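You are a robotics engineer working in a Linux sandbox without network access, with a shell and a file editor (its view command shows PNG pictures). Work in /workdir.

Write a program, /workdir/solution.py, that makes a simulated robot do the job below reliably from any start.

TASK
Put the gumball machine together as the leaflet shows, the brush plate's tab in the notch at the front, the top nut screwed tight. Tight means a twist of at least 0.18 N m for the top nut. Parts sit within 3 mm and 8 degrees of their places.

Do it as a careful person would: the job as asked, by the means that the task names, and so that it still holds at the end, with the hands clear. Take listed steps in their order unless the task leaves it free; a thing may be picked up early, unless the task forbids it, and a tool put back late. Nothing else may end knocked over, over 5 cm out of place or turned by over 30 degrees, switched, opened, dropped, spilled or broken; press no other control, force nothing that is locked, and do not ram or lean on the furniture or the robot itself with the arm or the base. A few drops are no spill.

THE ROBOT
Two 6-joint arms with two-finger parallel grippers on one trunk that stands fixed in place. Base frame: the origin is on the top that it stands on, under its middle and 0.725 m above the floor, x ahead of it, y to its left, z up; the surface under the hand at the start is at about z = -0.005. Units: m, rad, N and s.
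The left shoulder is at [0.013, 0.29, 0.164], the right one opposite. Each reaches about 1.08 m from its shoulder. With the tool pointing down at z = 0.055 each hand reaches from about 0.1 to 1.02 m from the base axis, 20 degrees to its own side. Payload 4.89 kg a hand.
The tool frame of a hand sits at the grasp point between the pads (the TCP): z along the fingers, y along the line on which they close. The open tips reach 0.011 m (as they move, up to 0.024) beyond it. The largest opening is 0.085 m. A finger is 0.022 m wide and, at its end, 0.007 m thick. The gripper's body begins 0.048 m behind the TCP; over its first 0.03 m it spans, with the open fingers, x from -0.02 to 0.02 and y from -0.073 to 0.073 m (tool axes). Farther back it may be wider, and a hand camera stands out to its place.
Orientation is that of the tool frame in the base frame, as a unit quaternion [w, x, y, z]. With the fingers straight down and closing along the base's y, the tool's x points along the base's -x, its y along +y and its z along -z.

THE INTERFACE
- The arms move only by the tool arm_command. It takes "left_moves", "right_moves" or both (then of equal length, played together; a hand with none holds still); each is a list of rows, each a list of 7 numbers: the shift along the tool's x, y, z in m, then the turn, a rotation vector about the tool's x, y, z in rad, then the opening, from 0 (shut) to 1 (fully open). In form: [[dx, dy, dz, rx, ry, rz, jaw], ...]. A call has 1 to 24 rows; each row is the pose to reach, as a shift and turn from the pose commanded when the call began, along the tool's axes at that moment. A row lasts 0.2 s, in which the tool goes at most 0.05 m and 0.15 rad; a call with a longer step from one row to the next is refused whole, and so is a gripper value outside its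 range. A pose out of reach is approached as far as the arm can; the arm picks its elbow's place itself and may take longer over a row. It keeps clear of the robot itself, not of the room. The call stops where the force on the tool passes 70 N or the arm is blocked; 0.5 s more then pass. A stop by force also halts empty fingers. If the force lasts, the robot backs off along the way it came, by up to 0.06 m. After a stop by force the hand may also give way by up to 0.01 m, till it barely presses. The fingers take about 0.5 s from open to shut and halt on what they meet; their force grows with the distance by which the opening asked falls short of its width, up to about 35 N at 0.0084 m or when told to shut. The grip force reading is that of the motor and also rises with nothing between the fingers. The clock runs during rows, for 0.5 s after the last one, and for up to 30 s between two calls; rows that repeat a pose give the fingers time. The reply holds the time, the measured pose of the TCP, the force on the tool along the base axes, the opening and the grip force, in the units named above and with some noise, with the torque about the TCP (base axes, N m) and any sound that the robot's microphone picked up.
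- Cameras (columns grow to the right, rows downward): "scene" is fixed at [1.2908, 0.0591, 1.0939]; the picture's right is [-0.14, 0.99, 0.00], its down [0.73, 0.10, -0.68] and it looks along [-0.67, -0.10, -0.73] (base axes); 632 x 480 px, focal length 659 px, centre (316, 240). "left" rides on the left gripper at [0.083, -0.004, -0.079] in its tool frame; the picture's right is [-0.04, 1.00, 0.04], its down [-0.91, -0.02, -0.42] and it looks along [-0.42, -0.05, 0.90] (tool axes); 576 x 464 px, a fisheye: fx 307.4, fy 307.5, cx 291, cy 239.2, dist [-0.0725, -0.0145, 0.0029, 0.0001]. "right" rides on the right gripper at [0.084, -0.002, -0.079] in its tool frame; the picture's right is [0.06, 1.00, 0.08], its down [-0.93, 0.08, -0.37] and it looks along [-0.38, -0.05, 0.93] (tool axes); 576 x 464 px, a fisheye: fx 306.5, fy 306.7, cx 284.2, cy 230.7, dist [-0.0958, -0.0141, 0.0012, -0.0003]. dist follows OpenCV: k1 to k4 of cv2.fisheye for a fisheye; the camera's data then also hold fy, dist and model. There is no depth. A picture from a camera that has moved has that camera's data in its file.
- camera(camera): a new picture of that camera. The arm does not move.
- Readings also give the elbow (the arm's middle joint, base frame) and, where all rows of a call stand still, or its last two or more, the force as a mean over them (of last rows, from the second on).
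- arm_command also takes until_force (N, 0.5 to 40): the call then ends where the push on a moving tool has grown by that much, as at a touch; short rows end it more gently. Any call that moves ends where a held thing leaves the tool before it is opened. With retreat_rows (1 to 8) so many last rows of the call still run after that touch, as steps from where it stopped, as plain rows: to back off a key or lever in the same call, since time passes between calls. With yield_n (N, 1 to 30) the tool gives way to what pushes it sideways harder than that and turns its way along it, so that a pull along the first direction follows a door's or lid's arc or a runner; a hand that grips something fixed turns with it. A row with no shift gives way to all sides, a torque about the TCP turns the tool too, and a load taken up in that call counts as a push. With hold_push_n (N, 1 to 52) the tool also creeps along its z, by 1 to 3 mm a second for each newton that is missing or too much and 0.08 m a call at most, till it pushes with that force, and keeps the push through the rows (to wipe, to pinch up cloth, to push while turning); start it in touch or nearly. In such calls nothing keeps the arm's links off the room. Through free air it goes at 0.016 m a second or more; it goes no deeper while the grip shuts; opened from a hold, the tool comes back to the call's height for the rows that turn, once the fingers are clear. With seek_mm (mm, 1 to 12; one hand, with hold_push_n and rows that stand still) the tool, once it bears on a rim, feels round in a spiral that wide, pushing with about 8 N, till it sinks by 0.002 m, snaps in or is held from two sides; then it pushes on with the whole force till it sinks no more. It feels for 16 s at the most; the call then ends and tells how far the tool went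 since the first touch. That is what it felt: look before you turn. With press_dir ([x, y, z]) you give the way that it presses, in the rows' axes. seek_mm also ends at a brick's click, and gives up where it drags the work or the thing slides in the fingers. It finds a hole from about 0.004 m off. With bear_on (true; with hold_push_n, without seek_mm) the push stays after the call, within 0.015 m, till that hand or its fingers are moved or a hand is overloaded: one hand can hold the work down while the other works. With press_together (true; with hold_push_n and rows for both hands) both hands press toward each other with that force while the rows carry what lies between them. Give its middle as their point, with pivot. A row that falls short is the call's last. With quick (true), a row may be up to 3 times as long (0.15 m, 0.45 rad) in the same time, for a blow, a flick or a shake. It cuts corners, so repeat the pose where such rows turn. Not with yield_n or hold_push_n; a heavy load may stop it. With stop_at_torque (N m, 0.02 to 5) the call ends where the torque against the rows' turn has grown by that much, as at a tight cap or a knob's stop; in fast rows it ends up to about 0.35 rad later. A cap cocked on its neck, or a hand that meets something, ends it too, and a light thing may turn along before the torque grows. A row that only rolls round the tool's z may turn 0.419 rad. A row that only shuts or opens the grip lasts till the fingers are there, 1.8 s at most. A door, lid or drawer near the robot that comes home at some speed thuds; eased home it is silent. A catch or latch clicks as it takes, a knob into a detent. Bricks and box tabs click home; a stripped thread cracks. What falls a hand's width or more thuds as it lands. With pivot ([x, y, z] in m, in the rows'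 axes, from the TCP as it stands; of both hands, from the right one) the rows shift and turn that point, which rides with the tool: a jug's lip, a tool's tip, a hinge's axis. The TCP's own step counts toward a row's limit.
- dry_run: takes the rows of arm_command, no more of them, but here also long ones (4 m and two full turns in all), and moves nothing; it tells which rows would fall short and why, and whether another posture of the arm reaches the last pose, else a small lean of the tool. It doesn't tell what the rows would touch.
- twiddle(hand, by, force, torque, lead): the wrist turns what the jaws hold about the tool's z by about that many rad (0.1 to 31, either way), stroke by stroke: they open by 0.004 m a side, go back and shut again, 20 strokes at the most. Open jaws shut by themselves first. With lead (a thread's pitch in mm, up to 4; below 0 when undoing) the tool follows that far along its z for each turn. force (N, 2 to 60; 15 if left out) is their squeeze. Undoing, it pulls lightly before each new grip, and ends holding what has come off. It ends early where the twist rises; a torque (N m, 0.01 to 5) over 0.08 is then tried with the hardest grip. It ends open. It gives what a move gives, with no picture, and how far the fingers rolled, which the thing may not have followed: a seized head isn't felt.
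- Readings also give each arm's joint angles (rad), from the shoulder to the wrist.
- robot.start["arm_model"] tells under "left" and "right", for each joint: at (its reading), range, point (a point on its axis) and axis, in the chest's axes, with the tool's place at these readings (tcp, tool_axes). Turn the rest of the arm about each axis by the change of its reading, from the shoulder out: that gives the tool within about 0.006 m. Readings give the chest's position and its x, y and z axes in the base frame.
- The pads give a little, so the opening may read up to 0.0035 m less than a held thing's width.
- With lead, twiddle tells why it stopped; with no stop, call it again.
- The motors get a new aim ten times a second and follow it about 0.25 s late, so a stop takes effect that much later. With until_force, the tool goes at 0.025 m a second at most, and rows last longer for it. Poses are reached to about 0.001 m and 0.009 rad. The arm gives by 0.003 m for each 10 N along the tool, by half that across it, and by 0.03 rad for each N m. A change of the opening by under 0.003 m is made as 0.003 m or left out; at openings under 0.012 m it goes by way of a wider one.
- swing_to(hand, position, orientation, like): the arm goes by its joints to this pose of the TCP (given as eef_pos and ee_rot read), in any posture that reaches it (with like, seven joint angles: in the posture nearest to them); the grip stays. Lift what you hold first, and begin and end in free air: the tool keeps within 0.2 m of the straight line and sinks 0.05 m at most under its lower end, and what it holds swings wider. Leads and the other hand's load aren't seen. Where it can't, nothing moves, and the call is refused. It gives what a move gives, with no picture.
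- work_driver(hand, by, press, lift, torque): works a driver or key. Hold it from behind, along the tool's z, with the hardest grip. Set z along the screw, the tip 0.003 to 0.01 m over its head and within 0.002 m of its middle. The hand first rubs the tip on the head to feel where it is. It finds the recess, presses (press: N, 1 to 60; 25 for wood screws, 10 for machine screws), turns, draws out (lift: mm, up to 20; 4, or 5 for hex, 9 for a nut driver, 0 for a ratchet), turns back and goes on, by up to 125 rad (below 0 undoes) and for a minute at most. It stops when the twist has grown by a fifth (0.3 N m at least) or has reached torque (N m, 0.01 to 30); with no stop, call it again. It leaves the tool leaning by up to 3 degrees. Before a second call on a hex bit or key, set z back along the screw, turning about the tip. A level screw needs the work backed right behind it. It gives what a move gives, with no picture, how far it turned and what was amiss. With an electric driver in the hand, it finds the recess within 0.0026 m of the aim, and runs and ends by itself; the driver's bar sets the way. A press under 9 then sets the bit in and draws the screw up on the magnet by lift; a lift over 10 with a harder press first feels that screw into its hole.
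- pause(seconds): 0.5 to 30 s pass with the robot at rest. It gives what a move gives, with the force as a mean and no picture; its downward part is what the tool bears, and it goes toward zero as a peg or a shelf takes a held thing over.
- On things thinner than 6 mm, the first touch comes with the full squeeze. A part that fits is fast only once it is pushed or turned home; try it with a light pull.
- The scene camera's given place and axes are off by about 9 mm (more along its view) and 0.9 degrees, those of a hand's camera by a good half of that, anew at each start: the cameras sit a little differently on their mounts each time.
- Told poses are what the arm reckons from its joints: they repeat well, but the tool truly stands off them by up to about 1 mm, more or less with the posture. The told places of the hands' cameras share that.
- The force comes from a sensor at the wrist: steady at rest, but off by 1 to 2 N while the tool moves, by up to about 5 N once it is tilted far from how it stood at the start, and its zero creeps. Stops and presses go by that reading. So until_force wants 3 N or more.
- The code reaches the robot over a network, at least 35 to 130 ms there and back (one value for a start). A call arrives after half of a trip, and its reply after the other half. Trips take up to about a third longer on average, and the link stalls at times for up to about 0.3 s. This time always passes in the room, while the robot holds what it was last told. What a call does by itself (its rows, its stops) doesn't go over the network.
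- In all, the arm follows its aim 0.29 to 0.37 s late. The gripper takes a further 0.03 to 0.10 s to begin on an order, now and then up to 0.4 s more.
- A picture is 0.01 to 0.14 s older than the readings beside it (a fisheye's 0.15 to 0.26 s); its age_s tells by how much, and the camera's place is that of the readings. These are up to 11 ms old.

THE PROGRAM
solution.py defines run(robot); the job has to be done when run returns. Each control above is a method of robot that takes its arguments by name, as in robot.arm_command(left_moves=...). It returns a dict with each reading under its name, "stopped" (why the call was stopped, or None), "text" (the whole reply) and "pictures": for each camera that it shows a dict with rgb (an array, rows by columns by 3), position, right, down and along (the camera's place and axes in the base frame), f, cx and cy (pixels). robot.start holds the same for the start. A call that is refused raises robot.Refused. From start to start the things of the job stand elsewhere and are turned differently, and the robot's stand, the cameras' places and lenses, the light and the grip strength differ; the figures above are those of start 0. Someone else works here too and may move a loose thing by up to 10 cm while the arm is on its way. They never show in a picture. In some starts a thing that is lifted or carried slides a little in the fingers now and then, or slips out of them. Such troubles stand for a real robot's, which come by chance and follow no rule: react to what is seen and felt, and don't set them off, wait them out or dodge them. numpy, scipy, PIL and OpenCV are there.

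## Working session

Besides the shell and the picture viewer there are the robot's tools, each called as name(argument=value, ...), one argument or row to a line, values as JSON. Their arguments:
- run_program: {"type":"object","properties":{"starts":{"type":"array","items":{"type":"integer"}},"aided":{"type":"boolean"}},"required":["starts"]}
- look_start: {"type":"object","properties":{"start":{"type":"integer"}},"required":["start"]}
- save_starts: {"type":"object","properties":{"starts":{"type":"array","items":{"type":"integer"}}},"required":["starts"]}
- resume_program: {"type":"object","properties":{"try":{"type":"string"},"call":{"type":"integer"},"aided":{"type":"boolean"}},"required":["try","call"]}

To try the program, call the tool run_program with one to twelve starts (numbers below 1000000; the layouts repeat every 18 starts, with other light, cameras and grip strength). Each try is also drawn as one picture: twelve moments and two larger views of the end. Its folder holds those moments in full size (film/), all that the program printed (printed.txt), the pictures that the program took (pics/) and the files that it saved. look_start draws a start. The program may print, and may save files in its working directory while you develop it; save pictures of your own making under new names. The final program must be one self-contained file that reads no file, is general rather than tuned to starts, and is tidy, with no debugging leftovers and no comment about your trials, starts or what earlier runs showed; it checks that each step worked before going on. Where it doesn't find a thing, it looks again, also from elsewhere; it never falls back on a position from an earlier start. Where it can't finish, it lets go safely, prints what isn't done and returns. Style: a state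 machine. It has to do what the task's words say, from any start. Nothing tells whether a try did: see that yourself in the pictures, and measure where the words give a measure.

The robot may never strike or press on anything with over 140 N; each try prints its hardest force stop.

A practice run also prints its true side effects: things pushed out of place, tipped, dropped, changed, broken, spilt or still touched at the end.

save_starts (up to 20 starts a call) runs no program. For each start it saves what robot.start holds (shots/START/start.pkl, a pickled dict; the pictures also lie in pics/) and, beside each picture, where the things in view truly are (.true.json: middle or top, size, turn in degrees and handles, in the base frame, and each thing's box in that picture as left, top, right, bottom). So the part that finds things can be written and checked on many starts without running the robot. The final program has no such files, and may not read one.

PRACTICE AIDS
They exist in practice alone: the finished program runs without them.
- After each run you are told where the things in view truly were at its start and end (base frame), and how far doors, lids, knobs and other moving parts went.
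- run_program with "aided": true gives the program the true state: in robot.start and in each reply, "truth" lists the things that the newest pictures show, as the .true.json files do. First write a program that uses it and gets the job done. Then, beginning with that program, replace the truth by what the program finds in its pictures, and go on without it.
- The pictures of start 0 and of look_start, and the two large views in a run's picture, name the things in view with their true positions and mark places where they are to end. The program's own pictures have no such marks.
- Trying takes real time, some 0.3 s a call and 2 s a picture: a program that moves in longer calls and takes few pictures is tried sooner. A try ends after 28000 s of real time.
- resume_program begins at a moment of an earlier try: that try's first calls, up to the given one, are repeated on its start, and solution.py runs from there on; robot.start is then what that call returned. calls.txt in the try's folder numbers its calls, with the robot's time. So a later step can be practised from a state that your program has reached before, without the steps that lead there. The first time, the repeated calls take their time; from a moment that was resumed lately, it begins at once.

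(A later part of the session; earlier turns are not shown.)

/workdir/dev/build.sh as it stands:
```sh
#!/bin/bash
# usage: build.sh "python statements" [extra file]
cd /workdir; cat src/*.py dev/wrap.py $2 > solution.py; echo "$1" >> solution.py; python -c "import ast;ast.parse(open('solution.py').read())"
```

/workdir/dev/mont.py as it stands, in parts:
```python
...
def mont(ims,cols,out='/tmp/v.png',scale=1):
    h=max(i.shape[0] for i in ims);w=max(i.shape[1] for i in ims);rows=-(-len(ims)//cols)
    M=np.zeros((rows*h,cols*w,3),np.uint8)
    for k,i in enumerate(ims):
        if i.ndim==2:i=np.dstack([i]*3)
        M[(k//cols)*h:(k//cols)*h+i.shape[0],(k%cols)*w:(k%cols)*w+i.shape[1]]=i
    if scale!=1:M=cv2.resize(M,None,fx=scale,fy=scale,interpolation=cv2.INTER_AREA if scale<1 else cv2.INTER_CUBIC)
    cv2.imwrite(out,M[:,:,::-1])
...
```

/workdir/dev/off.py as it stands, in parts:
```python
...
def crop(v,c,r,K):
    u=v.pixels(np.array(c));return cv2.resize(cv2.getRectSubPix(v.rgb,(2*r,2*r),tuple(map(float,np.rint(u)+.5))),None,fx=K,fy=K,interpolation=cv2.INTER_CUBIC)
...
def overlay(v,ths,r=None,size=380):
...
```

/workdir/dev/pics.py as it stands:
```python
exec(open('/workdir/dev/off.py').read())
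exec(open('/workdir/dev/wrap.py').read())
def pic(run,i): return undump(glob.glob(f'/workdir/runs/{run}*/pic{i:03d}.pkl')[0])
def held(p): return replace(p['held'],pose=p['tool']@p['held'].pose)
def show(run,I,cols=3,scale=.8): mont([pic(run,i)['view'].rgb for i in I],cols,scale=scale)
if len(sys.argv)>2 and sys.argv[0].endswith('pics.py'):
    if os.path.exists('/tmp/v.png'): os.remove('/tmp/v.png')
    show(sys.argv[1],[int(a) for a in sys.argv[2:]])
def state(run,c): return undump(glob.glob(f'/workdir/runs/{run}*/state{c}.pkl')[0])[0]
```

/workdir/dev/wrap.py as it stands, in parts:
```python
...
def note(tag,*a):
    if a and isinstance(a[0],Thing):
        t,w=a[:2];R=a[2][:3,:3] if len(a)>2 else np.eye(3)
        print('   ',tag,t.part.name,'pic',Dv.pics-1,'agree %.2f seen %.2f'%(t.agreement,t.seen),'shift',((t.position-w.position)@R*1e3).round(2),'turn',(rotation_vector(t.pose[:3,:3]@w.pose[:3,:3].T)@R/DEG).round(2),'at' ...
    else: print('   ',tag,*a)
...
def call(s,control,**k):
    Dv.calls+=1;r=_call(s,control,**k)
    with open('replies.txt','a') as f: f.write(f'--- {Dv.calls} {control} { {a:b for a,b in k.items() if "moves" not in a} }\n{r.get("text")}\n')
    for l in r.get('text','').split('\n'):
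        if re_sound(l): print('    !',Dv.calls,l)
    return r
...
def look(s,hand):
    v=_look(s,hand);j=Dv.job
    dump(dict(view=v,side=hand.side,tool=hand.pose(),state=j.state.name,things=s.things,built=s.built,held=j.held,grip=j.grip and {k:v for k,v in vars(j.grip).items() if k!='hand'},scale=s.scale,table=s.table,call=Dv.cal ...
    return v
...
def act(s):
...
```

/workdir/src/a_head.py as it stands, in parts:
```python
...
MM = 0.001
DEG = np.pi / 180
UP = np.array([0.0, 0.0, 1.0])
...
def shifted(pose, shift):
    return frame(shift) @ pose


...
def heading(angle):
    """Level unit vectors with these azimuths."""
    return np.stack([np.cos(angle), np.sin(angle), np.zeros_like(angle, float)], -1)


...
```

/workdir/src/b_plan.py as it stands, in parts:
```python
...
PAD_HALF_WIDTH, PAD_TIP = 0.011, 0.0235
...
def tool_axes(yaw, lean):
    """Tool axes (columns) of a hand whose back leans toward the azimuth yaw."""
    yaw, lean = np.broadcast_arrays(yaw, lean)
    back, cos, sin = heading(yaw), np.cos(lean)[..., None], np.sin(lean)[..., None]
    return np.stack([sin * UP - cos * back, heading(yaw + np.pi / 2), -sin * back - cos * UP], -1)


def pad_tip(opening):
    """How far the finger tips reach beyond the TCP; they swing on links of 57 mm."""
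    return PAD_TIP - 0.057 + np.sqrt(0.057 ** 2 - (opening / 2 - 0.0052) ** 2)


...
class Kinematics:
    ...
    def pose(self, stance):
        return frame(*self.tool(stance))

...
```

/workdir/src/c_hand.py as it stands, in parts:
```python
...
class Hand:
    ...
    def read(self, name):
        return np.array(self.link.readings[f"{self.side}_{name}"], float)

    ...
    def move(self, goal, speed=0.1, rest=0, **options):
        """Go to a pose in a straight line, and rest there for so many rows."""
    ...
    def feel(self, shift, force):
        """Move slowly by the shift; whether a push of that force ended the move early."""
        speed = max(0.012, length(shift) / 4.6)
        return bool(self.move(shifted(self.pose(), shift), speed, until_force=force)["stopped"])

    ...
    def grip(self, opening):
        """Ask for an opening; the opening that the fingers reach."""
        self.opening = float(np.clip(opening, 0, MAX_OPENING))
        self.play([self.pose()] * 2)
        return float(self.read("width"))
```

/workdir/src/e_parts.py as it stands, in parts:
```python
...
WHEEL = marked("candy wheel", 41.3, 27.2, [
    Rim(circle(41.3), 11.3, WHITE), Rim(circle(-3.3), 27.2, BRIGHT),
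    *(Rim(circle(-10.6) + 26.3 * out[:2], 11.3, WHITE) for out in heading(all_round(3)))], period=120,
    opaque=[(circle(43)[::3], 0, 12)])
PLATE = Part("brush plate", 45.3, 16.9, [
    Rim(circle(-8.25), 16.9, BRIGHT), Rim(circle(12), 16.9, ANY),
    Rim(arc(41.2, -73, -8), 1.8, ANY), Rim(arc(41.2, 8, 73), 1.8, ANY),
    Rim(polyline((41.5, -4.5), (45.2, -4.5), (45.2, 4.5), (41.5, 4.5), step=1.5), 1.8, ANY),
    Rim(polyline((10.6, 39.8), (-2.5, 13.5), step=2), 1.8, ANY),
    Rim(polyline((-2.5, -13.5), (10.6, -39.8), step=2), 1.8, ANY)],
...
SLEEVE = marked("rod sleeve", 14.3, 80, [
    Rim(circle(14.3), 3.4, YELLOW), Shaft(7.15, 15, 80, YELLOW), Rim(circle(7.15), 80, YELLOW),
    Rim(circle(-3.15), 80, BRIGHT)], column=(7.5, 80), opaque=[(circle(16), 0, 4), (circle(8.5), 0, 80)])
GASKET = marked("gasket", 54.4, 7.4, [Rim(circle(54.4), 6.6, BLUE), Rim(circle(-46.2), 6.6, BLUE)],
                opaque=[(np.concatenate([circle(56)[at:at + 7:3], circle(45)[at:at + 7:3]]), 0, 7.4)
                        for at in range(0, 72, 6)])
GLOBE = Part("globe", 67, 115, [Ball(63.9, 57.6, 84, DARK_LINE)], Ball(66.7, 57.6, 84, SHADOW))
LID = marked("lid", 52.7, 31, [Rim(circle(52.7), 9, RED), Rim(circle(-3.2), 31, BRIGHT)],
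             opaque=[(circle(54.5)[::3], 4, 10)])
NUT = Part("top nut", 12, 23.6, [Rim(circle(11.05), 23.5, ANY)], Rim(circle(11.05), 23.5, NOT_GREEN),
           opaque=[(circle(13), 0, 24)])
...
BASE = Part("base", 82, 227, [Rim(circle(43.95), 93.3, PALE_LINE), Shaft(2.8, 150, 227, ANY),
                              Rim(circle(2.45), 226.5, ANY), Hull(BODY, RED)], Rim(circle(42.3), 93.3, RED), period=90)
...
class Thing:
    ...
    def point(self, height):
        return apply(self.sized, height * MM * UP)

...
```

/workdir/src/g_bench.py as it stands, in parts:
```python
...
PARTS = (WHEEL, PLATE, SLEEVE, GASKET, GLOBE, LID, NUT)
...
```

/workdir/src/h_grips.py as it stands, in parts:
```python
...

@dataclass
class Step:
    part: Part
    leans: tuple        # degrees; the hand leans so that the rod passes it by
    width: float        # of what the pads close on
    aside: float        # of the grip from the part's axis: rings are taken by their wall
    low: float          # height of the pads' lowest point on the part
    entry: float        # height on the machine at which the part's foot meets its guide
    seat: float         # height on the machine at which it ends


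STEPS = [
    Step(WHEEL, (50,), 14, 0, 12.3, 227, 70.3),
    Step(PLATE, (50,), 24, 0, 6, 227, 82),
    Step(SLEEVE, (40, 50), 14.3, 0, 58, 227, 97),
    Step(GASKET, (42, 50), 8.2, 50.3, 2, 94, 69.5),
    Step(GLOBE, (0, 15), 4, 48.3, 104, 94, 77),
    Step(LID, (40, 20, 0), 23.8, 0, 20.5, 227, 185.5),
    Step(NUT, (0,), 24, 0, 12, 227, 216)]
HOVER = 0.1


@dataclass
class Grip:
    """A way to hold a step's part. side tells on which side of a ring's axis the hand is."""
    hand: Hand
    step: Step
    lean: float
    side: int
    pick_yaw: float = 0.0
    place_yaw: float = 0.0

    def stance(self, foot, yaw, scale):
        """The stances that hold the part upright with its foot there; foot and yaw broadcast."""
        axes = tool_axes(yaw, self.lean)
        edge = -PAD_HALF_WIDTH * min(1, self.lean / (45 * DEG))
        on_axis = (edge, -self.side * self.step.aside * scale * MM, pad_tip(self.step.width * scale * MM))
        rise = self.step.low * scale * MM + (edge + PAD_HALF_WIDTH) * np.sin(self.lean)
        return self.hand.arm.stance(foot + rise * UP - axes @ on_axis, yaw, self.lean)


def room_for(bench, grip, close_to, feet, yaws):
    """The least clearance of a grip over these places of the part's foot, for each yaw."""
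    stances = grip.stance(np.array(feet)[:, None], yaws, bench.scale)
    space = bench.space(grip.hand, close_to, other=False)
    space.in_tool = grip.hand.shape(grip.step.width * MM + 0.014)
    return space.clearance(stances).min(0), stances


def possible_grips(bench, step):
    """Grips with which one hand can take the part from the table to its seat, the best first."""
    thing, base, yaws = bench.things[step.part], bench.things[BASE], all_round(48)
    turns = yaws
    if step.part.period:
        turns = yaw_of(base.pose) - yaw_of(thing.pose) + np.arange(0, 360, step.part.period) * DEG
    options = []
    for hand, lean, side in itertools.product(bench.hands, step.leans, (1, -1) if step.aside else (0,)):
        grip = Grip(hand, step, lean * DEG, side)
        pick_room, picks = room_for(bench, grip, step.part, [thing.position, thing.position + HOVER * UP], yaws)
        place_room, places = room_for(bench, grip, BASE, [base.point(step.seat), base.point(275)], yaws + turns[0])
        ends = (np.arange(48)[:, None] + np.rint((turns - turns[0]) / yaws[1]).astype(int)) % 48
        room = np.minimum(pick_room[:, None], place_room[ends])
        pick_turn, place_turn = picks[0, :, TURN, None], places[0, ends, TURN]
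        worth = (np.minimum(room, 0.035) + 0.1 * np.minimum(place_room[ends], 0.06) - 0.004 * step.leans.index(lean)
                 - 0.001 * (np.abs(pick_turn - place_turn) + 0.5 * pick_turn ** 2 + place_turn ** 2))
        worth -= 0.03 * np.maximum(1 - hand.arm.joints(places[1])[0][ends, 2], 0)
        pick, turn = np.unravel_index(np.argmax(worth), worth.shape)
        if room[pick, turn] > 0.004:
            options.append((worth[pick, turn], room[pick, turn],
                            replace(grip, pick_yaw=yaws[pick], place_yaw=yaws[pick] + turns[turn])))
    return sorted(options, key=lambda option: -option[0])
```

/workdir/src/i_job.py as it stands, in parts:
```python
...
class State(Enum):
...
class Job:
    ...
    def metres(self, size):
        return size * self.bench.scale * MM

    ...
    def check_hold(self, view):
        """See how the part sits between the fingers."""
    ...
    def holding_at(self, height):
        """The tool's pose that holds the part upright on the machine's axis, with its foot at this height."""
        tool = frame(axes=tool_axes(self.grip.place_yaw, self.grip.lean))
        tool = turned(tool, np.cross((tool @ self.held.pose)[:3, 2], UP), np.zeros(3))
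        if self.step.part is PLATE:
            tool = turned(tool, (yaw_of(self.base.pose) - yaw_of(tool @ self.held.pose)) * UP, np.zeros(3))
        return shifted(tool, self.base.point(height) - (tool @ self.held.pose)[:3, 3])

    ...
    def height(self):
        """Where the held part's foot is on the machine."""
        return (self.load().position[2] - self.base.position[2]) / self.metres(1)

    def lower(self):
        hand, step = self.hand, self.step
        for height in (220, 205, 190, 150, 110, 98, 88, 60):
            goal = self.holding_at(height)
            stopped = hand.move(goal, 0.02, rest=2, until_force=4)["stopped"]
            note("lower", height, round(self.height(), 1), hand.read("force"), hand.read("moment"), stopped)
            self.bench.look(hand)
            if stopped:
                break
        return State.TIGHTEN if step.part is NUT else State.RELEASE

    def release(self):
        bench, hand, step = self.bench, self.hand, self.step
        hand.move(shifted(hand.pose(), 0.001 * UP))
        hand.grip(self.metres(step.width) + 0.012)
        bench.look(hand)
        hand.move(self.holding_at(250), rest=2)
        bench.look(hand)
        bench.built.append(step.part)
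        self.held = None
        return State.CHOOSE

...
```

View /tmp/v.png

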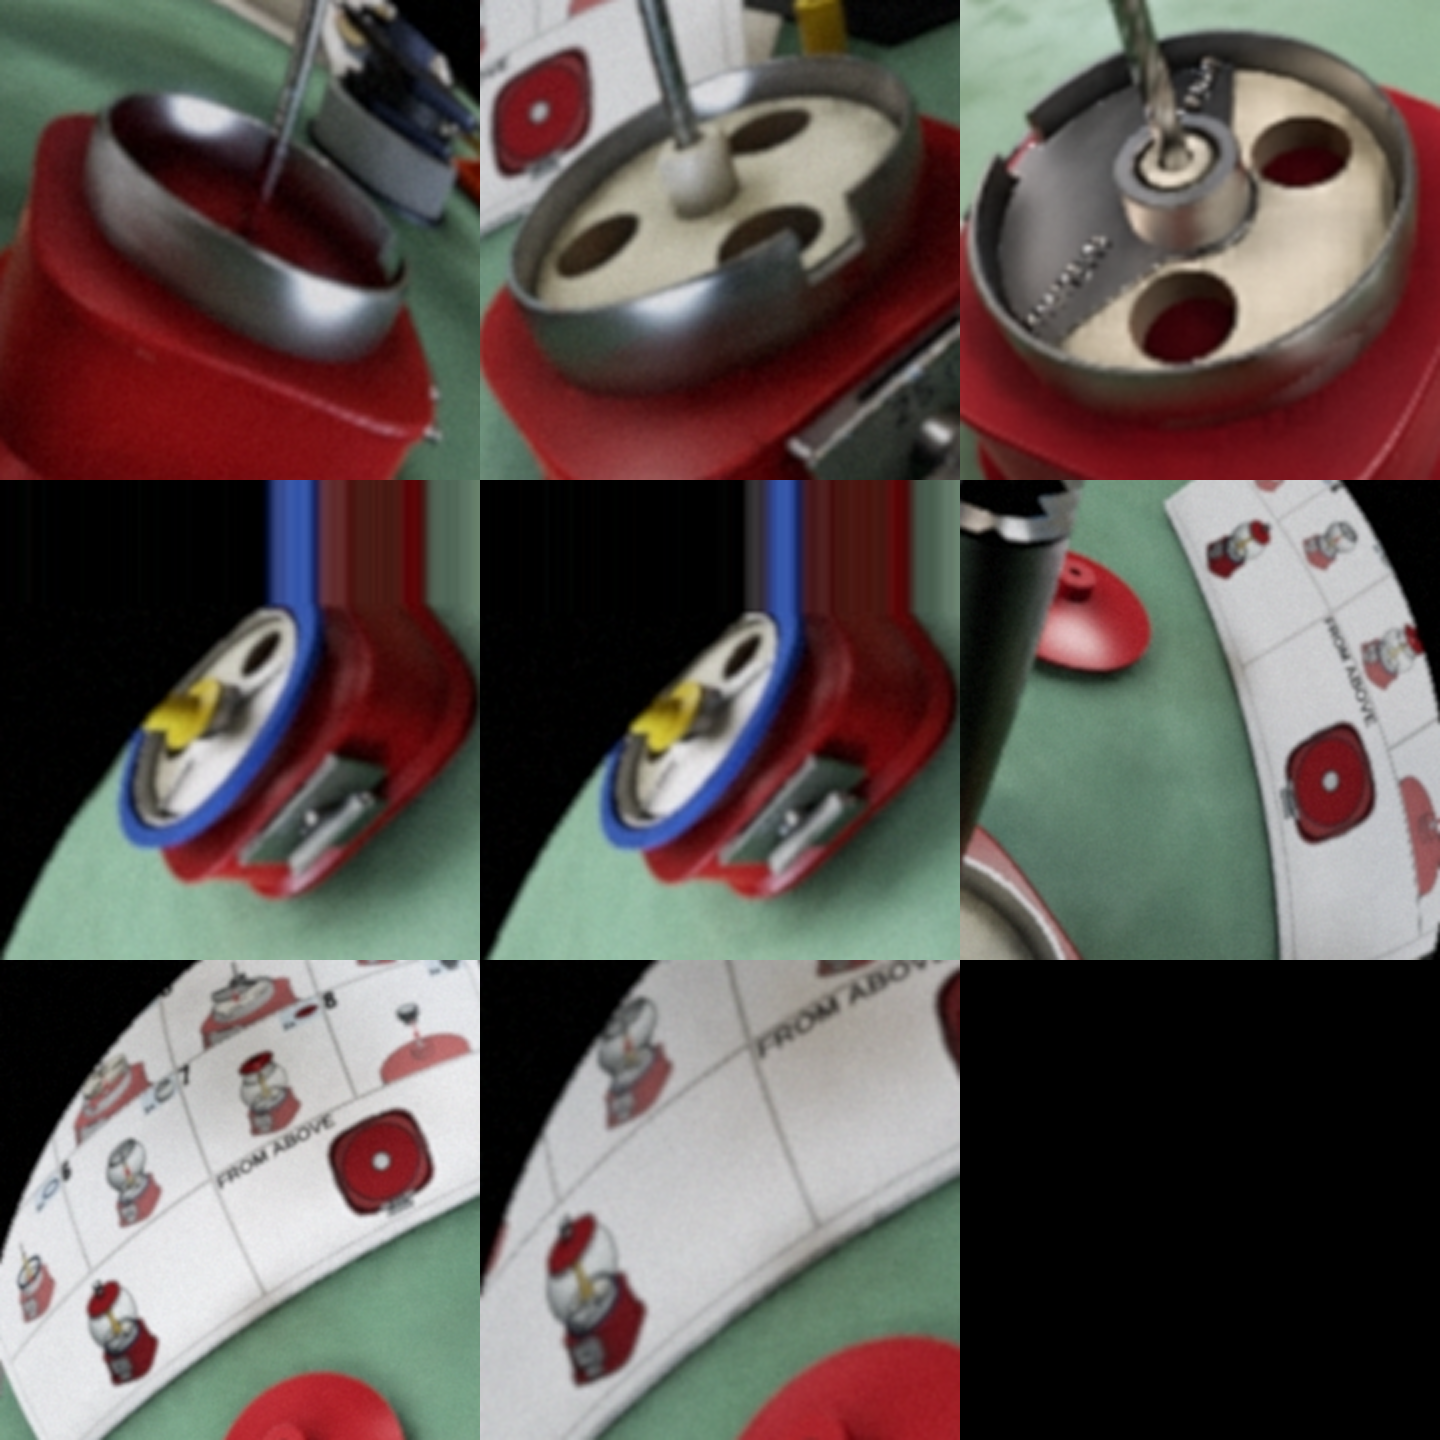

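```bash
cd /workdir && cat >> dev/wrap.py <<'EOF'
def tru(j,*names):
    r=j.bench.link.call('camera',camera='scene')
    print('    TRUE',[(t['name'],t['centre'],t['foot_top_z'],t['yaw']) for t in r.get('truth',[]) if any(n in t['name'] for n in names)])
EOF
cat > /tmp/probe.py <<'EOF'
def probe(j):
    j.state=j.act();j.bench.built=list(PARTS[:3])
    while j.state.name not in('LOWER','DONE'): j.state=j.act()
    h=j.hand;B=j.bench
    h.move(j.holding_at(105));r=h.move(j.holding_at(80),.012,until_force=3);print(j.height());tru(j,'gasket')
    p=h.pose()
    for d in (0,.5,1,1.5,2):
        h.move(shifted(p,-d*MM*UP),rest=3);print(d,j.height(),h.read('mean force'),h.read('moment'))
    tru(j,'gasket');h.move(p)
    h.grip(.02);tru(j,'gasket');h.move(shifted(p,.02*UP));h.grip(0);tru(j,'gasket')
    q=shifted(p,j.grip.side*p[:3,1]*(j.metres(45.1-50.3)+.015));h.move(shifted(q,.02*UP))
    for d in np.arange(-8,16,1.5):
        h.move(shifted(q,-d*MM*UP),.03,rest=3);print(d,h.read('mean force'),h.read('moment'))
        if abs(h.read('mean force')[2])>15: break
    tru(j,'gasket','base');B.look(h);h.move(shifted(q,.02*UP));tru(j,'gasket','base')
EOF
dev/build.sh "" /tmp/probe.py
```

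```text
(no output)
```

run_program(
  starts=[1],
  aided=true,
)

```text
start 1: the program ran to its end; ended at 175 s after 91 calls; force stops 0; side effects: none; picture: runs/017_start1/film.png
truly, at the start (base frame, m): candy wheel middle [0.226, -0.279, 0.009], turned 146.0 degrees; brush plate middle [0.273, -0.051, 0.004], turned 157.0 degrees; rod sleeve middle [0.496, -0.221, 0.037], turned 144.0 degrees; gasket middle [0.762, -0.349, -0.001], turned 98.0 degrees; globe middle [0.175, 0.133, 0.056], turned 65.0 degrees; gumball machine lid middle [0.462, -0.427, 0.011], turned 150.0 degrees; top nut middle [0.147, -0.052, 0.007], turned 162.0 degrees; leaflet middle [0.338, -0.6, 0.118], turned 130.0 degrees; gumball machine base middle [0.345, -0.166, 0.116], turned 121.0 degrees
truly, at the end (base frame, m): candy wheel middle [0.226, -0.279, 0.009], turned 146.0 degrees; brush plate middle [0.273, -0.051, 0.004], turned 157.0 degrees; rod sleeve middle [0.496, -0.221, 0.037], turned 144.0 degrees; gasket middle [0.34, -0.17, 0.079], turned 130.0 degrees; globe middle [0.175, 0.133, 0.056], turned 65.0 degrees; gumball machine lid middle [0.462, -0.427, 0.011], turned 150.0 degrees; top nut middle [0.147, -0.052, 0.007], turned 162.0 degrees; gumball machine base middle [0.345, -0.166, 0.116], turned 121.0 degrees
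0356
    held gasket pic 15 agree 0.99 seen 0.63 shift [ 0.54 -0.01  0.24] turn [-0.26  0.31  0.  ] at [ 0.7628 -0.3477 -0.0052]
    held gasket pic 16 agree 0.91 seen 0.63 shift [ 0.26 -0.03 -0.11] turn [ 0.05 -0.04 -0.  ] at [ 0.7639 -0.3484  0.0953]
[call 44 t 104 real 96] 3 CARRY
[call 46 t 113 real 106] 3 AIM
    held gasket pic 17 agree 0.88 seen 0.64 shift [ 0.22 -0.14 -0.12] turn [-0.02 -0.12  0.  ] at [ 0.3401 -0.1694  0.2668]
    base base pic 19 agree 0.86 seen 1.56 shift [ 0.28  0.37 -1.25] turn [0.   0.   0.55] at [ 0.3393 -0.1691 -0.0058]
      single base pic 19 agree 0.86 seen 0.84 shift [-0.09 -0.09  0.  ] turn [ 0.    0.   -0.12] at [ 0.3392 -0.1691 -0.0058]
      single base pic 19 agree 0.89 seen 0.72 shift [0.12 0.04 0.  ] turn [0.   0.   0.03] at [ 0.3394 -0.169  -0.0058]
    held gasket pic 20 agree 0.91 seen 0.63 shift [ 0.48 -0.09  0.03] turn [ 0.03 -0.04 -0.  ] at [ 0.3393 -0.1689  0.2672]
92.11758007229031
    TRUE [('gasket', [0.34, -0.17, 0.097], [0.092, 0.101], 129.0)]
0 92.11758007229031 [ 1.39  1.81 -1.36] [-0.27  0.26 -0.05]
0.5 92.11758007229031 [ 1.41  1.85 -1.38] [-0.33  0.23 -0.01]
1 92.08638837577796 [0.99 1.42 1.78] [-0.29  0.25 -0.05]
1.5 91.94514005329638 [0.1  0.77 8.37] [-0.34  0.21 -0.03]
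2 91.95739327778045 [-0.09  2.98 11.9 ] [-0.32  0.23 -0.05]
    TRUE [('gasket', [0.34, -0.17, 0.096], [0.092, 0.101], 130.0)]
    TRUE [('gasket', [0.339, -0.169, 0.094], [0.087, 0.1], 130.0)]
    TRUE [('gasket', [0.339, -0.169, 0.094], [0.087, 0.1], 130.0)]
-8.0 [ 1.5   1.9  -1.71] [-0.3   0.16  0.04]
-6.5 [ 1.63  1.96 -1.67] [-0.28  0.23 -0.04]
-5.0 [ 1.44  1.98 -1.74] [-0.29  0.19  0.  ]
-3.5 [ 1.1   2.17 -1.02] [-0.27  0.26 -0.05]
-2.0 [1.69 2.27 0.03] [-0.31  0.28 -0.07]
-0.5 [-0.02  2.33  0.8 ] [-0.34  0.27 -0.07]
1.0 [ 1.77  1.99 -1.52] [-0.31  0.24 -0.05]
2.5 [ 1.67  2.08 -1.51] [-0.26  0.23 -0.05]
4.0 [ 1.44  2.15 -1.53] [-0.33  0.24 -0.02]
5.5 [ 1.63  2.34 -1.56] [-0.39  0.23  0.02]
7.0 [ 1.42  2.12 -1.51] [-0.31  0.19  0.02]
8.5 [ 1.78  2.01 -1.66] [-0.29  0.24 -0.02]
10.0 [ 1.68  1.88 -1.81] [-0.31  0.23  0.  ]
11.5 [ 1.43  1.76 -1.64] [-0.25  0.2  -0.04]
13.0 [1.02 2.42 1.9 ] [-0.34  0.2  -0.01]
14.5 [0.43 1.96 3.85] [-0.36  0.23 -0.03]
    TRUE [('gasket', [0.34, -0.17, 0.079], [0.071, 0.086], 130.0), ('gumball machine base', [0.345, -0.166, 0.116], [-0.005, 0.237], 121.0)]
    TRUE [('gasket', [0.34, -0.17, 0.079], [0.071, 0.086], 130.0), ('gumball machine base', [0.345, -0.166, 0.116], [-0.005, 0.237], 121.0)]
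```

```bash
cd /workdir && python - <<'EOF'
p='src/h_grips.py';s=open(p).read()
a=s.index("@dataclass\nclass Step");b=s.index("def room_for")
s=s[:a]+'''@dataclass
class Step:
    part: Part
    holds: tuple        # each a lean of the hand (degrees) and how far the pads' lowest corner passes the axis
    width: float        # of what the pads close on
    aside: float        # of the grip from the part's axis: rings are taken by their wall
    low: float          # height of the pads' lowest corner on the part
    entry: float        # height on the machine at which the part's foot meets its guide
    seat: float         # height on the machine at which it ends


FROM_ABOVE = (0, -11)
STEPS = [
    Step(WHEEL, ((56, 6), (50, 0)), 14, 0, 12.3, 227, 70.3),
    Step(PLATE, ((56, 5), (50, 0)), 24, 0, 5.5, 227, 82),
    Step(SLEEVE, ((31, -3), (45, 6)), 14.3, 0, 54, 227, 97.5),
    Step(GASKET, ((56, 2), (42, 0)), 8.2, 50.3, 2, 94, 70.3),
    Step(GLOBE, ((50, 2), (35, -4), FROM_ABOVE), 4, 48.3, 102.5, 94, 77.7),
    Step(LID, ((50, 4), (35, -1), FROM_ABOVE), 23.8, 0, 20, 227, 186),
    Step(NUT, (FROM_ABOVE,), 24, 0, 4, 227, 217)]
HOVER = 0.1


@dataclass
class Grip:
    """A way to hold a step's part. side tells on which side of a ring's axis the hand is."""
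    hand: Hand
    step: Step
    hold: tuple
    side: int
    pick_yaw: float = 0.0
    place_yaw: float = 0.0

    @property
    def lean(self):
        return self.hold[0] * DEG

    def stance(self, foot, yaw, scale):
        """The stances that hold the part upright with its foot there; foot and yaw broadcast."""
        corner = (-PAD_HALF_WIDTH, -self.side * self.step.aside * scale * MM, pad_tip(self.step.width * scale * MM))
        place = foot + self.step.low * scale * MM * UP - self.hold[1] * MM * heading(yaw)
        return self.hand.arm.stance(place - tool_axes(yaw, self.lean) @ corner, yaw, self.lean)


'''+s[b:]
s=s.replace("for hand, lean, side in itertools.product(bench.hands, step.leans,","for hand, hold, side in itertools.product(bench.hands, step.holds,").replace("Grip(hand, step, lean * DEG, side)","Grip(hand, step, hold, side)").replace("0.004 * step.leans.index(lean)","0.012 * step.holds.index(hold)")
open(p,'w').write(s)
p='src/i_job.py';s=open(p).read()
a=s.index("    def lower(self):");b=s.index("    def release")
s=s[:a]+'''    def lower(self):
        hand, step = self.hand, self.step
        hand.move(self.holding_at(step.entry + 5), rest=3)
        self.check_hold(self.bench.look(hand))
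        hand.move(self.holding_at(step.entry + 3), rest=2)
        for _ in range(2):
            stopped = hand.feel(self.metres(step.seat - 4 - self.height()) * UP, 4)
            note("lower", round(self.height(), 1), hand.read("force"), hand.read("moment"), stopped)
            tru(self, step.part.name)
            if self.height() < step.seat + 2 or step.part in (GASKET, NUT):
                break
        self.bench.look(hand)
        return State.TIGHTEN if step.part is NUT else State.RELEASE

'''+s[b:]
open(p,'w').write(s)
EOF
cat > /tmp/probe.py <<'EOF'
def probe(j):
    j.state=j.act();j.bench.built=list(PARTS[:3])
    while j.state.name not in('TIGHTEN','DONE'): j.state=j.act()
    h=j.hand;B=j.bench
    for k in range(6):
        r=B.link.call('twiddle',hand=h.side,by=12.6,force=15,torque=0.25,lead=1.0);print([l for l in r['text'].split('\n') if not l.startswith(('left','right','chest'))],h.pose()[:3,3],h.read('force'));tru(j,'top nut','lid','base')
    B.look(h)
EOF
dev/build.sh "" /tmp/probe.py
```

```text
(no output)
```

run_program(
  starts=[1],
  aided=true,
)

```text
start 1: the program ran to its end; ended at 323 s after 182 calls; force stops 0; side effects: the hand isn't clear of gum lid; picture: runs/018_start1/film.png
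truly, at the start (base frame, m): candy wheel middle [0.226, -0.279, 0.009], turned 146.0 degrees; brush plate middle [0.273, -0.051, 0.004], turned 157.0 degrees; rod sleeve middle [0.496, -0.221, 0.037], turned 144.0 degrees; gasket middle [0.762, -0.349, -0.001], turned 98.0 degrees; globe middle [0.175, 0.133, 0.056], turned 65.0 degrees; gumball machine lid middle [0.462, -0.427, 0.011], turned 150.0 degrees; top nut middle [0.147, -0.052, 0.007], turned 162.0 degrees; leaflet middle [0.338, -0.6, 0.118], turned 130.0 degrees; gumball machine base middle [0.345, -0.166, 0.116], turned 121.0 degrees
truly, at the end (base frame, m): candy wheel middle [0.226, -0.279, 0.009], turned 146.0 degrees; brush plate middle [0.273, -0.051, 0.004], turned 157.0 degrees; rod sleeve middle [0.56, -0.294, 0.005], turned -16.0 degrees; gasket middle [0.34, -0.168, 0.079], turned 105.0 degrees; globe middle [0.339, -0.17, 0.144], turned 18.0 degrees; gumball machine lid middle [0.339, -0.169, 0.219], turned -168.0 degrees; top nut middle [0.503, -0.234, 0.007], turned 85.0 degrees; gumball machine base middle [0.345, -0.166, 0.116], turned 121.0 degrees
.21 -0.  ] at [ 0.3396 -0.1689  0.2674]
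[call 163 t 284 real 296] 6 LOWER
    held top nut pic 61 agree 0.55 seen 0.77 shift [0.53 0.39 0.77] turn [ 0.05 -0.04 -0.  ] at [ 0.3403 -0.1694  0.2453]
    lower 227.8 [-0.5 -0.1  1. ] [-0.02 -0.08  0.01] True
    TRUE [('top nut', [0.341, -0.171, 0.248], [0.234, 0.262], 169.0)]
    ! 170 heard: thud
['time: 310.5', 'heard: thud', 'fingers rolled: 2.443', 'strokes: 2', 'stopped: the grip shut on nothing'] [ 0.338  -0.1697  0.2631] [-0.2  0.3  0.1]
    TRUE [('gumball machine lid', [0.339, -0.169, 0.219], [0.195, 0.242], -168.0), ('top nut', [0.503, -0.234, 0.007], [-0.005, 0.02], 85.0), ('gumball machine base', [0.345, -0.166, 0.116], [-0.005, 0.237], 121.0)]
['time: 312.9', 'fingers rolled: 0.0', 'strokes: 0', 'stopped: the jaws are shut, and hold nothing'] [ 0.338  -0.1697  0.2631] [0.  0.1 0.3]
    TRUE [('gumball machine lid', [0.339, -0.169, 0.219], [0.195, 0.242], -168.0), ('top nut', [0.503, -0.234, 0.007], [-0.005, 0.02], 85.0), ('gumball machine base', [0.345, -0.166, 0.116], [-0.005, 0.237], 121.0)]
['time: 315.4', 'fingers rolled: 0.0', 'strokes: 0', 'stopped: the jaws are shut, and hold nothing'] [ 0.338  -0.1697  0.2631] [0.  0.  0.1]
    TRUE [('gumball machine lid', [0.339, -0.169, 0.219], [0.195, 0.242], -168.0), ('top nut', [0.503, -0.234, 0.007], [-0.005, 0.02], 85.0), ('gumball machine base', [0.345, -0.166, 0.116], [-0.005, 0.237], 121.0)]
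['time: 317.8', 'fingers rolled: 0.0', 'strokes: 0', 'stopped: the jaws are shut, and hold nothing'] [ 0.338  -0.1697  0.2631] [0.  0.3 0.4]
    TRUE [('gumball machine lid', [0.339, -0.169, 0.219], [0.195, 0.242], -168.0), ('top nut', [0.503, -0.234, 0.007], [-0.005, 0.02], 85.0), ('gumball machine base', [0.345, -0.166, 0.116], [-0.005, 0.237], 121.0)]
['time: 320.2', 'fingers rolled: 0.0', 'strokes: 0', 'stopped: the jaws are shut, and hold nothing'] [ 0.338  -0.1697  0.2631] [0.  0.2 0.1]
    TRUE [('gumball machine lid', [0.339, -0.169, 0.219], [0.195, 0.242], -168.0), ('top nut', [0.503, -0.234, 0.007], [-0.005, 0.02], 85.0), ('gumball machine base', [0.345, -0.166, 0.116], [-0.005, 0.237], 121.0)]
['time: 322.6', 'fingers rolled: 0.0', 'strokes: 0', 'stopped: the jaws are shut, and hold nothing'] [ 0.338  -0.1697  0.2631] [-0.1  0.2  0.4]
    TRUE [('gumball machine lid', [0.339, -0.169, 0.219], [0.195, 0.242], -168.0), ('top nut', [0.503, -0.234, 0.007], [-0.005, 0.02], 85.0), ('gumball machine base', [0.345, -0.166, 0.116], [-0.005, 0.237], 121.0)]
```

```bash
cd /workdir; grep -v single runs/018_start1/printed.txt | cut -c1-125 | head -90
```

```text
[call 0 t 0 real 0] 0 SURVEY
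[call 31 t 78 real 71] 3 CHOOSE
    grip right {'hold': (56, 2), 'side': -1, 'pick_yaw': 322, 'place_yaw': 330}
[call 31 t 78 real 71] 3 APPROACH
    seen gasket pic 13 agree 0.98 seen 0.57 shift [ 0.71 -0.14 -0.93] turn [0. 0. 0.] at [ 0.7622 -0.3485 -0.0056]
    seen gasket pic 14 agree 1.00 seen 0.72 shift [-0.16  0.17  0.11] turn [0. 0. 0.] at [ 0.7621 -0.3483 -0.0055]
[call 36 t 91 real 81] 3 GRASP
    width 0.0089 0.00874668036436906
    held gasket pic 15 agree 0.95 seen 0.67 shift [0.53 0.56 0.72] turn [-0.   -0.44  0.  ] at [ 0.7628 -0.3482 -0.0048]
    held gasket pic 16 agree 0.83 seen 0.67 shift [-0.71  0.4  -0.6 ] turn [ 0.3  -0.22 -0.  ] at [ 0.762  -0.3474  0.0942]
[call 44 t 102 real 92] 3 CARRY
[call 46 t 111 real 101] 3 AIM
    held gasket pic 17 agree 0.78 seen 0.66 shift [ 0.9  -0.5   0.41] turn [-0.1   0.65 -0.  ] at [ 0.339  -0.1708  0.2679]
    base base pic 19 agree 0.79 seen 1.47 shift [ 0.03 -0.23 -0.97] turn [ 0.    0.   -0.17] at [ 0.339  -0.1694 -0.0057]
    held gasket pic 20 agree 0.76 seen 0.66 shift [ 0.16 -0.03  0.38] turn [ 0.29 -0.07  0.  ] at [ 0.3391 -0.1691  0.2673]
[call 55 t 126 real 120] 3 LOWER
    held gasket pic 22 agree 0.82 seen 0.65 shift [ 0.3   0.38 -0.03] turn [ 0.01  0.02 -0.  ] at [ 0.3386 -0.169   0.0998]
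    lower 92.2 [ 0.8 -2.2 -2. ] [ 0.41  0.34 -0.25] True
    TRUE [('gasket', [0.339, -0.17, 0.097], [0.092, 0.102], 105.0)]
[call 61 t 132 real 129] 3 RELEASE
[call 66 t 138 real 134] 4 CHOOSE
    grip right {'hold': (50, 2), 'side': -1, 'pick_yaw': 60, 'place_yaw': 375}
[call 66 t 138 real 134] 4 APPROACH
    seen globe pic 26 agree 0.93 seen 0.65 shift [-1.13  0.88 -1.51] turn [0. 0. 0.] at [ 0.1742  0.1329 -0.0062]
    seen globe pic 27 agree 0.95 seen 0.72 shift [-0.26  0.33  0.61] turn [0. 0. 0.] at [ 0.174   0.1332 -0.0056]
[call 72 t 150 real 144] 4 GRASP
    width 0.0048 0.004266673348472713
    held globe pic 28 agree 0.76 seen 0.56 shift [-1.58  2.56  1.18] turn [0.84 0.64 0.  ] at [ 0.171   0.1332 -0.0044]
    held globe pic 29 agree 0.66 seen 0.52 shift [ 3.37 -1.22  1.24] turn [-0.36 -1.37  0.  ] at [0.174  0.1365 0.0972]
[call 80 t 161 real 154] 4 CARRY
[call 82 t 169 real 162] 4 AIM
    held globe pic 30 agree 0.71 seen 0.57 shift [ 1.68 -1.36  1.56] turn [-0.41 -0.7  -0.  ] at [ 0.3406 -0.1677  0.269 ]
    base base pic 32 agree 0.52 seen 1.62 shift [ 0.27 -0.05 -0.45] turn [ 0.    0.   -0.44] at [ 0.3393 -0.1695 -0.0061]
    held globe pic 33 agree 0.69 seen 0.57 shift [-0.26 -0.06 -0.34] turn [-0.03  0.11 -0.  ] at [ 0.3385 -0.17    0.2661]
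[call 91 t 180 real 177] 4 LOWER
    held globe pic 35 agree 0.66 seen 0.56 shift [ 1.36 -0.07  0.01] turn [-0.02 -0.55 -0.  ] at [ 0.3404 -0.1687  0.1   ]
    lower 96.3 [ 1.9  0.9 -4.5] [-0.16  0.39 -0.04] True
    TRUE [('globe', [0.339, -0.17, 0.156], [0.091, 0.22], 19.0)]
    lower 96.4 [ 2.1  0.5 -4.6] [-0.14  0.43 -0.08] True
    TRUE [('globe', [0.34, -0.17, 0.156], [0.091, 0.22], 19.0)]
[call 99 t 187 real 192] 4 RELEASE
[call 104 t 193 real 197] 5 CHOOSE
    grip right {'hold': (50, 4), 'side': 0, 'pick_yaw': 338, 'place_yaw': 382}
[call 104 t 193 real 198] 5 APPROACH
    seen lid pic 39 agree 1.00 seen 1.00 shift [ 0.06  0.11 -0.43] turn [0. 0. 0.] at [ 0.4619 -0.4263 -0.0051]
    seen lid pic 40 agree 0.99 seen 0.96 shift [-0.01  0.11 -0.21] turn [0. 0. 0.] at [ 0.4619 -0.4262 -0.0053]
[call 108 t 199 real 203] 5 GRASP
    width 0.0256 0.025386706423412644
    held lid pic 41 agree 1.00 seen 0.68 shift [-0.27 -0.22  0.24] turn [-0.09  0.08  0.  ] at [ 0.4616 -0.4263 -0.0051]
    held lid pic 42 agree 0.74 seen 0.68 shift [-0.25 -0.22 -0.38] turn [ 0.3  -0.23  0.  ] at [ 0.4614 -0.4259  0.0947]
[call 116 t 210 real 213] 5 CARRY
[call 118 t 218 real 222] 5 AIM
    held lid pic 43 agree 0.66 seen 0.67 shift [ 0.49  0.23 -0.36] turn [-1.   -0.64  0.  ] at [ 0.3396 -0.1693  0.2652]
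    base base pic 45 agree 0.67 seen 1.08 shift [-0.12  0.07 -0.3 ] turn [0.   0.   1.77] at [ 0.3392 -0.1694 -0.0064]
    held lid pic 46 agree 0.70 seen 0.68 shift [-0.08  0.02  0.16] turn [0.01 0.5  0.  ] at [ 0.3392 -0.1695  0.2655]
[call 127 t 232 real 240] 5 LOWER
    held lid pic 48 agree 0.71 seen 0.67 shift [-0.27  0.19 -0.08] turn [ 0.44  0.13 -0.  ] at [ 0.3391 -0.1695  0.241 ]
    lower 207.9 [ 1.9  0.7 -4.1] [-0.15  0.43 -0.06] True
    TRUE [('gumball machine lid', [0.339, -0.169, 0.233], [0.213, 0.253], -166.0)]
    lower 206.8 [ 1.5  0.6 -4.1] [-0.14  0.46 -0.05] True
    TRUE [('gumball machine lid', [0.339, -0.169, 0.232], [0.211, 0.253], -168.0)]
[call 135 t 240 real 252] 5 RELEASE
[call 140 t 244 real 257] 6 CHOOSE
    grip left {'hold': (0, -11), 'side': 0, 'pick_yaw': 292, 'place_yaw': 300}
[call 140 t 244 real 257] 6 APPROACH
    seen top nut pic 52 agree 1.00 seen 1.00 shift [-0.09  0.59  1.86] turn [0. 0. 0.] at [ 0.1471 -0.0514 -0.0028]
    seen top nut pic 53 agree 0.92 seen 1.00 shift [-0.34  0.92  1.29] turn [0. 0. 0.] at [ 0.1468 -0.0505 -0.0015]
[call 145 t 256 real 266] 6 GRASP
    width 0.026 0.025600040090836277
    held top nut pic 54 agree 0.71 seen 0.81 shift [-0.71 -0.05 -0.57] turn [-0.44  1.52  0.  ] at [ 0.1464 -0.0498 -0.0021]
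    held top nut pic 55 agree 0.75 seen 0.85 shift [ 0.08 -0.35 -0.16] turn [-0.39 -0.14  0.  ] at [ 0.1471 -0.0502  0.098 ]
[call 153 t 267 real 275] 6 CARRY
[call 154 t 272 real 280] 6 AIM
    held top nut pic 56 agree 0.71 seen 0.81 shift [-0.23 -0.14  0.21] turn [-0.09  0.34  0.  ] at [ 0.3386 -0.1688  0.2655]
    base base pic 58 agree 0.39 seen 2.00 shift [0.52 0.16 1.47] turn [ 0.    0.   -1.03] at [ 0.3397 -0.1692 -0.0049]
    held top nut pic 59 agree 0.71 seen 0.81 shift [-0.05 -0.12  0.23] turn [-0.06  0.21 -0.  ] at [ 0.3396 -0.1689  0.2674]
[call 163 t 284 real 296] 6 LOWER
    held top nut pic 61 agree 0.55 seen 0.77 shift [0.53 0.39 0.77] turn [ 0.05 -0.04 -0.  ] at [ 0.3403 -0.1694  0.2453]
    lower 227.8 [-0.5 -0.1  1. ] [-0.02 -0.08  0.01] True
    TRUE [('top nut', [0.341, -0.171, 0.248], [0.234, 0.262], 169.0)]
    ! 170 heard: thud
['time: 310.5', 'heard: thud', 'fingers rolled: 2.443', 'strokes: 2', 'stopped: the grip shut on nothing'] [ 0.338  -0.1697  
    TRUE [('gumball machine lid', [0.339, -0.169, 0.219], [0.195, 0.242], -168.0), ('top nut', [0.503, -0.234, 0.007], [-0.00
['time: 312.9', 'fingers rolled: 0.0', 'strokes: 0', 'stopped: the jaws are shut, and hold nothing'] [ 0.338  -0.1697  0.2631
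    TRUE [('gumball machine lid', [0.339, -0.169, 0.219], [0.195, 0.242], -168.0), ('top nut', [0.503, -0.234, 0.007], [-0.00
['time: 315.4', 'fingers rolled: 0.0', 'strokes: 0', 'stopped: the jaws are shut, and hold nothing'] [ 0.338  -0.1697  0.2631
    TRUE [('gumball machine lid', [0.339, -0.169, 0.219], [0.195, 0.242], -168.0), ('top nut', [0.503, -0.234, 0.007], [-0.00
['time: 317.8', 'fingers rolled: 0.0', 'strokes: 0', 'stopped: the jaws are shut, and hold nothing'] [ 0.338  -0.1697  0.2631
    TRUE [('gumball machine lid', [0.339, -0.169, 0.219], [0.195, 0.242], -168.0), ('top nut', [0.503, -0.234, 0.007], [-0.00
['time: 320.2', 'fingers rolled: 0.0', 'strokes: 0', 'stopped: the jaws are shut, and hold nothing'] [ 0.338  -0.1697  0.2631
```

```bash
cd /workdir && rm -f /tmp/v.png; cat > /tmp/t.py <<'EOF'
exec(open('/workdir/dev/pics.py').read())
ims=[]
p=pic('018',53);ims.append(crop(p['view'],p['things'][NUT].point(12),45,5))
for i in (55,61,62):
    p=pic('018',i);ims.append(crop(p['view'],held(p).point(8),60,3.75))
for i in (57,58):
    p=pic('018',i);ims.append(crop(p['view'],p['things'][BASE].point(200),112,2))
for i in (28,30,35):
    p=pic('018',i);ims.append(overlay(p['view'],held(p),150,450))
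mont(ims,3)
EOF
python /tmp/t.py; grep -A24 -E '^--- (166|167|170) ' runs/018_start1/replies.txt | grep -E -- '---|left_(eef|mean|force|width)|allow|stopped'
```

```text
--- 166 arm_command {}
left_eef_pos: [0.3394, -0.1693, 0.2661]
left_force: [0.4, -0.1, 14.6]
left_mean force: [0.08, 0.11, 15.99]
left_width: 0.0256
left joints allow a turn about the tool's z of: [2.793, -3.142]
--- 167 arm_command {'until_force': 4}
left_eef_pos: [0.3397, -0.169, 0.2648]
left_force: [-0.5, -0.1, 1.0]
left_width: 0.0256
left joints allow a turn about the tool's z of: [2.793, -3.142]
stopped in row 3 (left hand): the force on the tool changed by as much as was asked; the commanded pose now lies on the row's line, as far along as the tool got
--- 168 camera {'camera': 'scene'}
--- 169 camera {'camera': 'left'}
--- 170 twiddle {'hand': 'left', 'by': 12.6, 'force': 15, 'torque': 0.25, 'lead': 1.0}
left_eef_pos: [0.338, -0.1697, 0.2631]
left_force: [-0.2, 0.3, 0.1]
left_mean force: [-0.16, 0.28, 0.22]
left_width: 0.0
```

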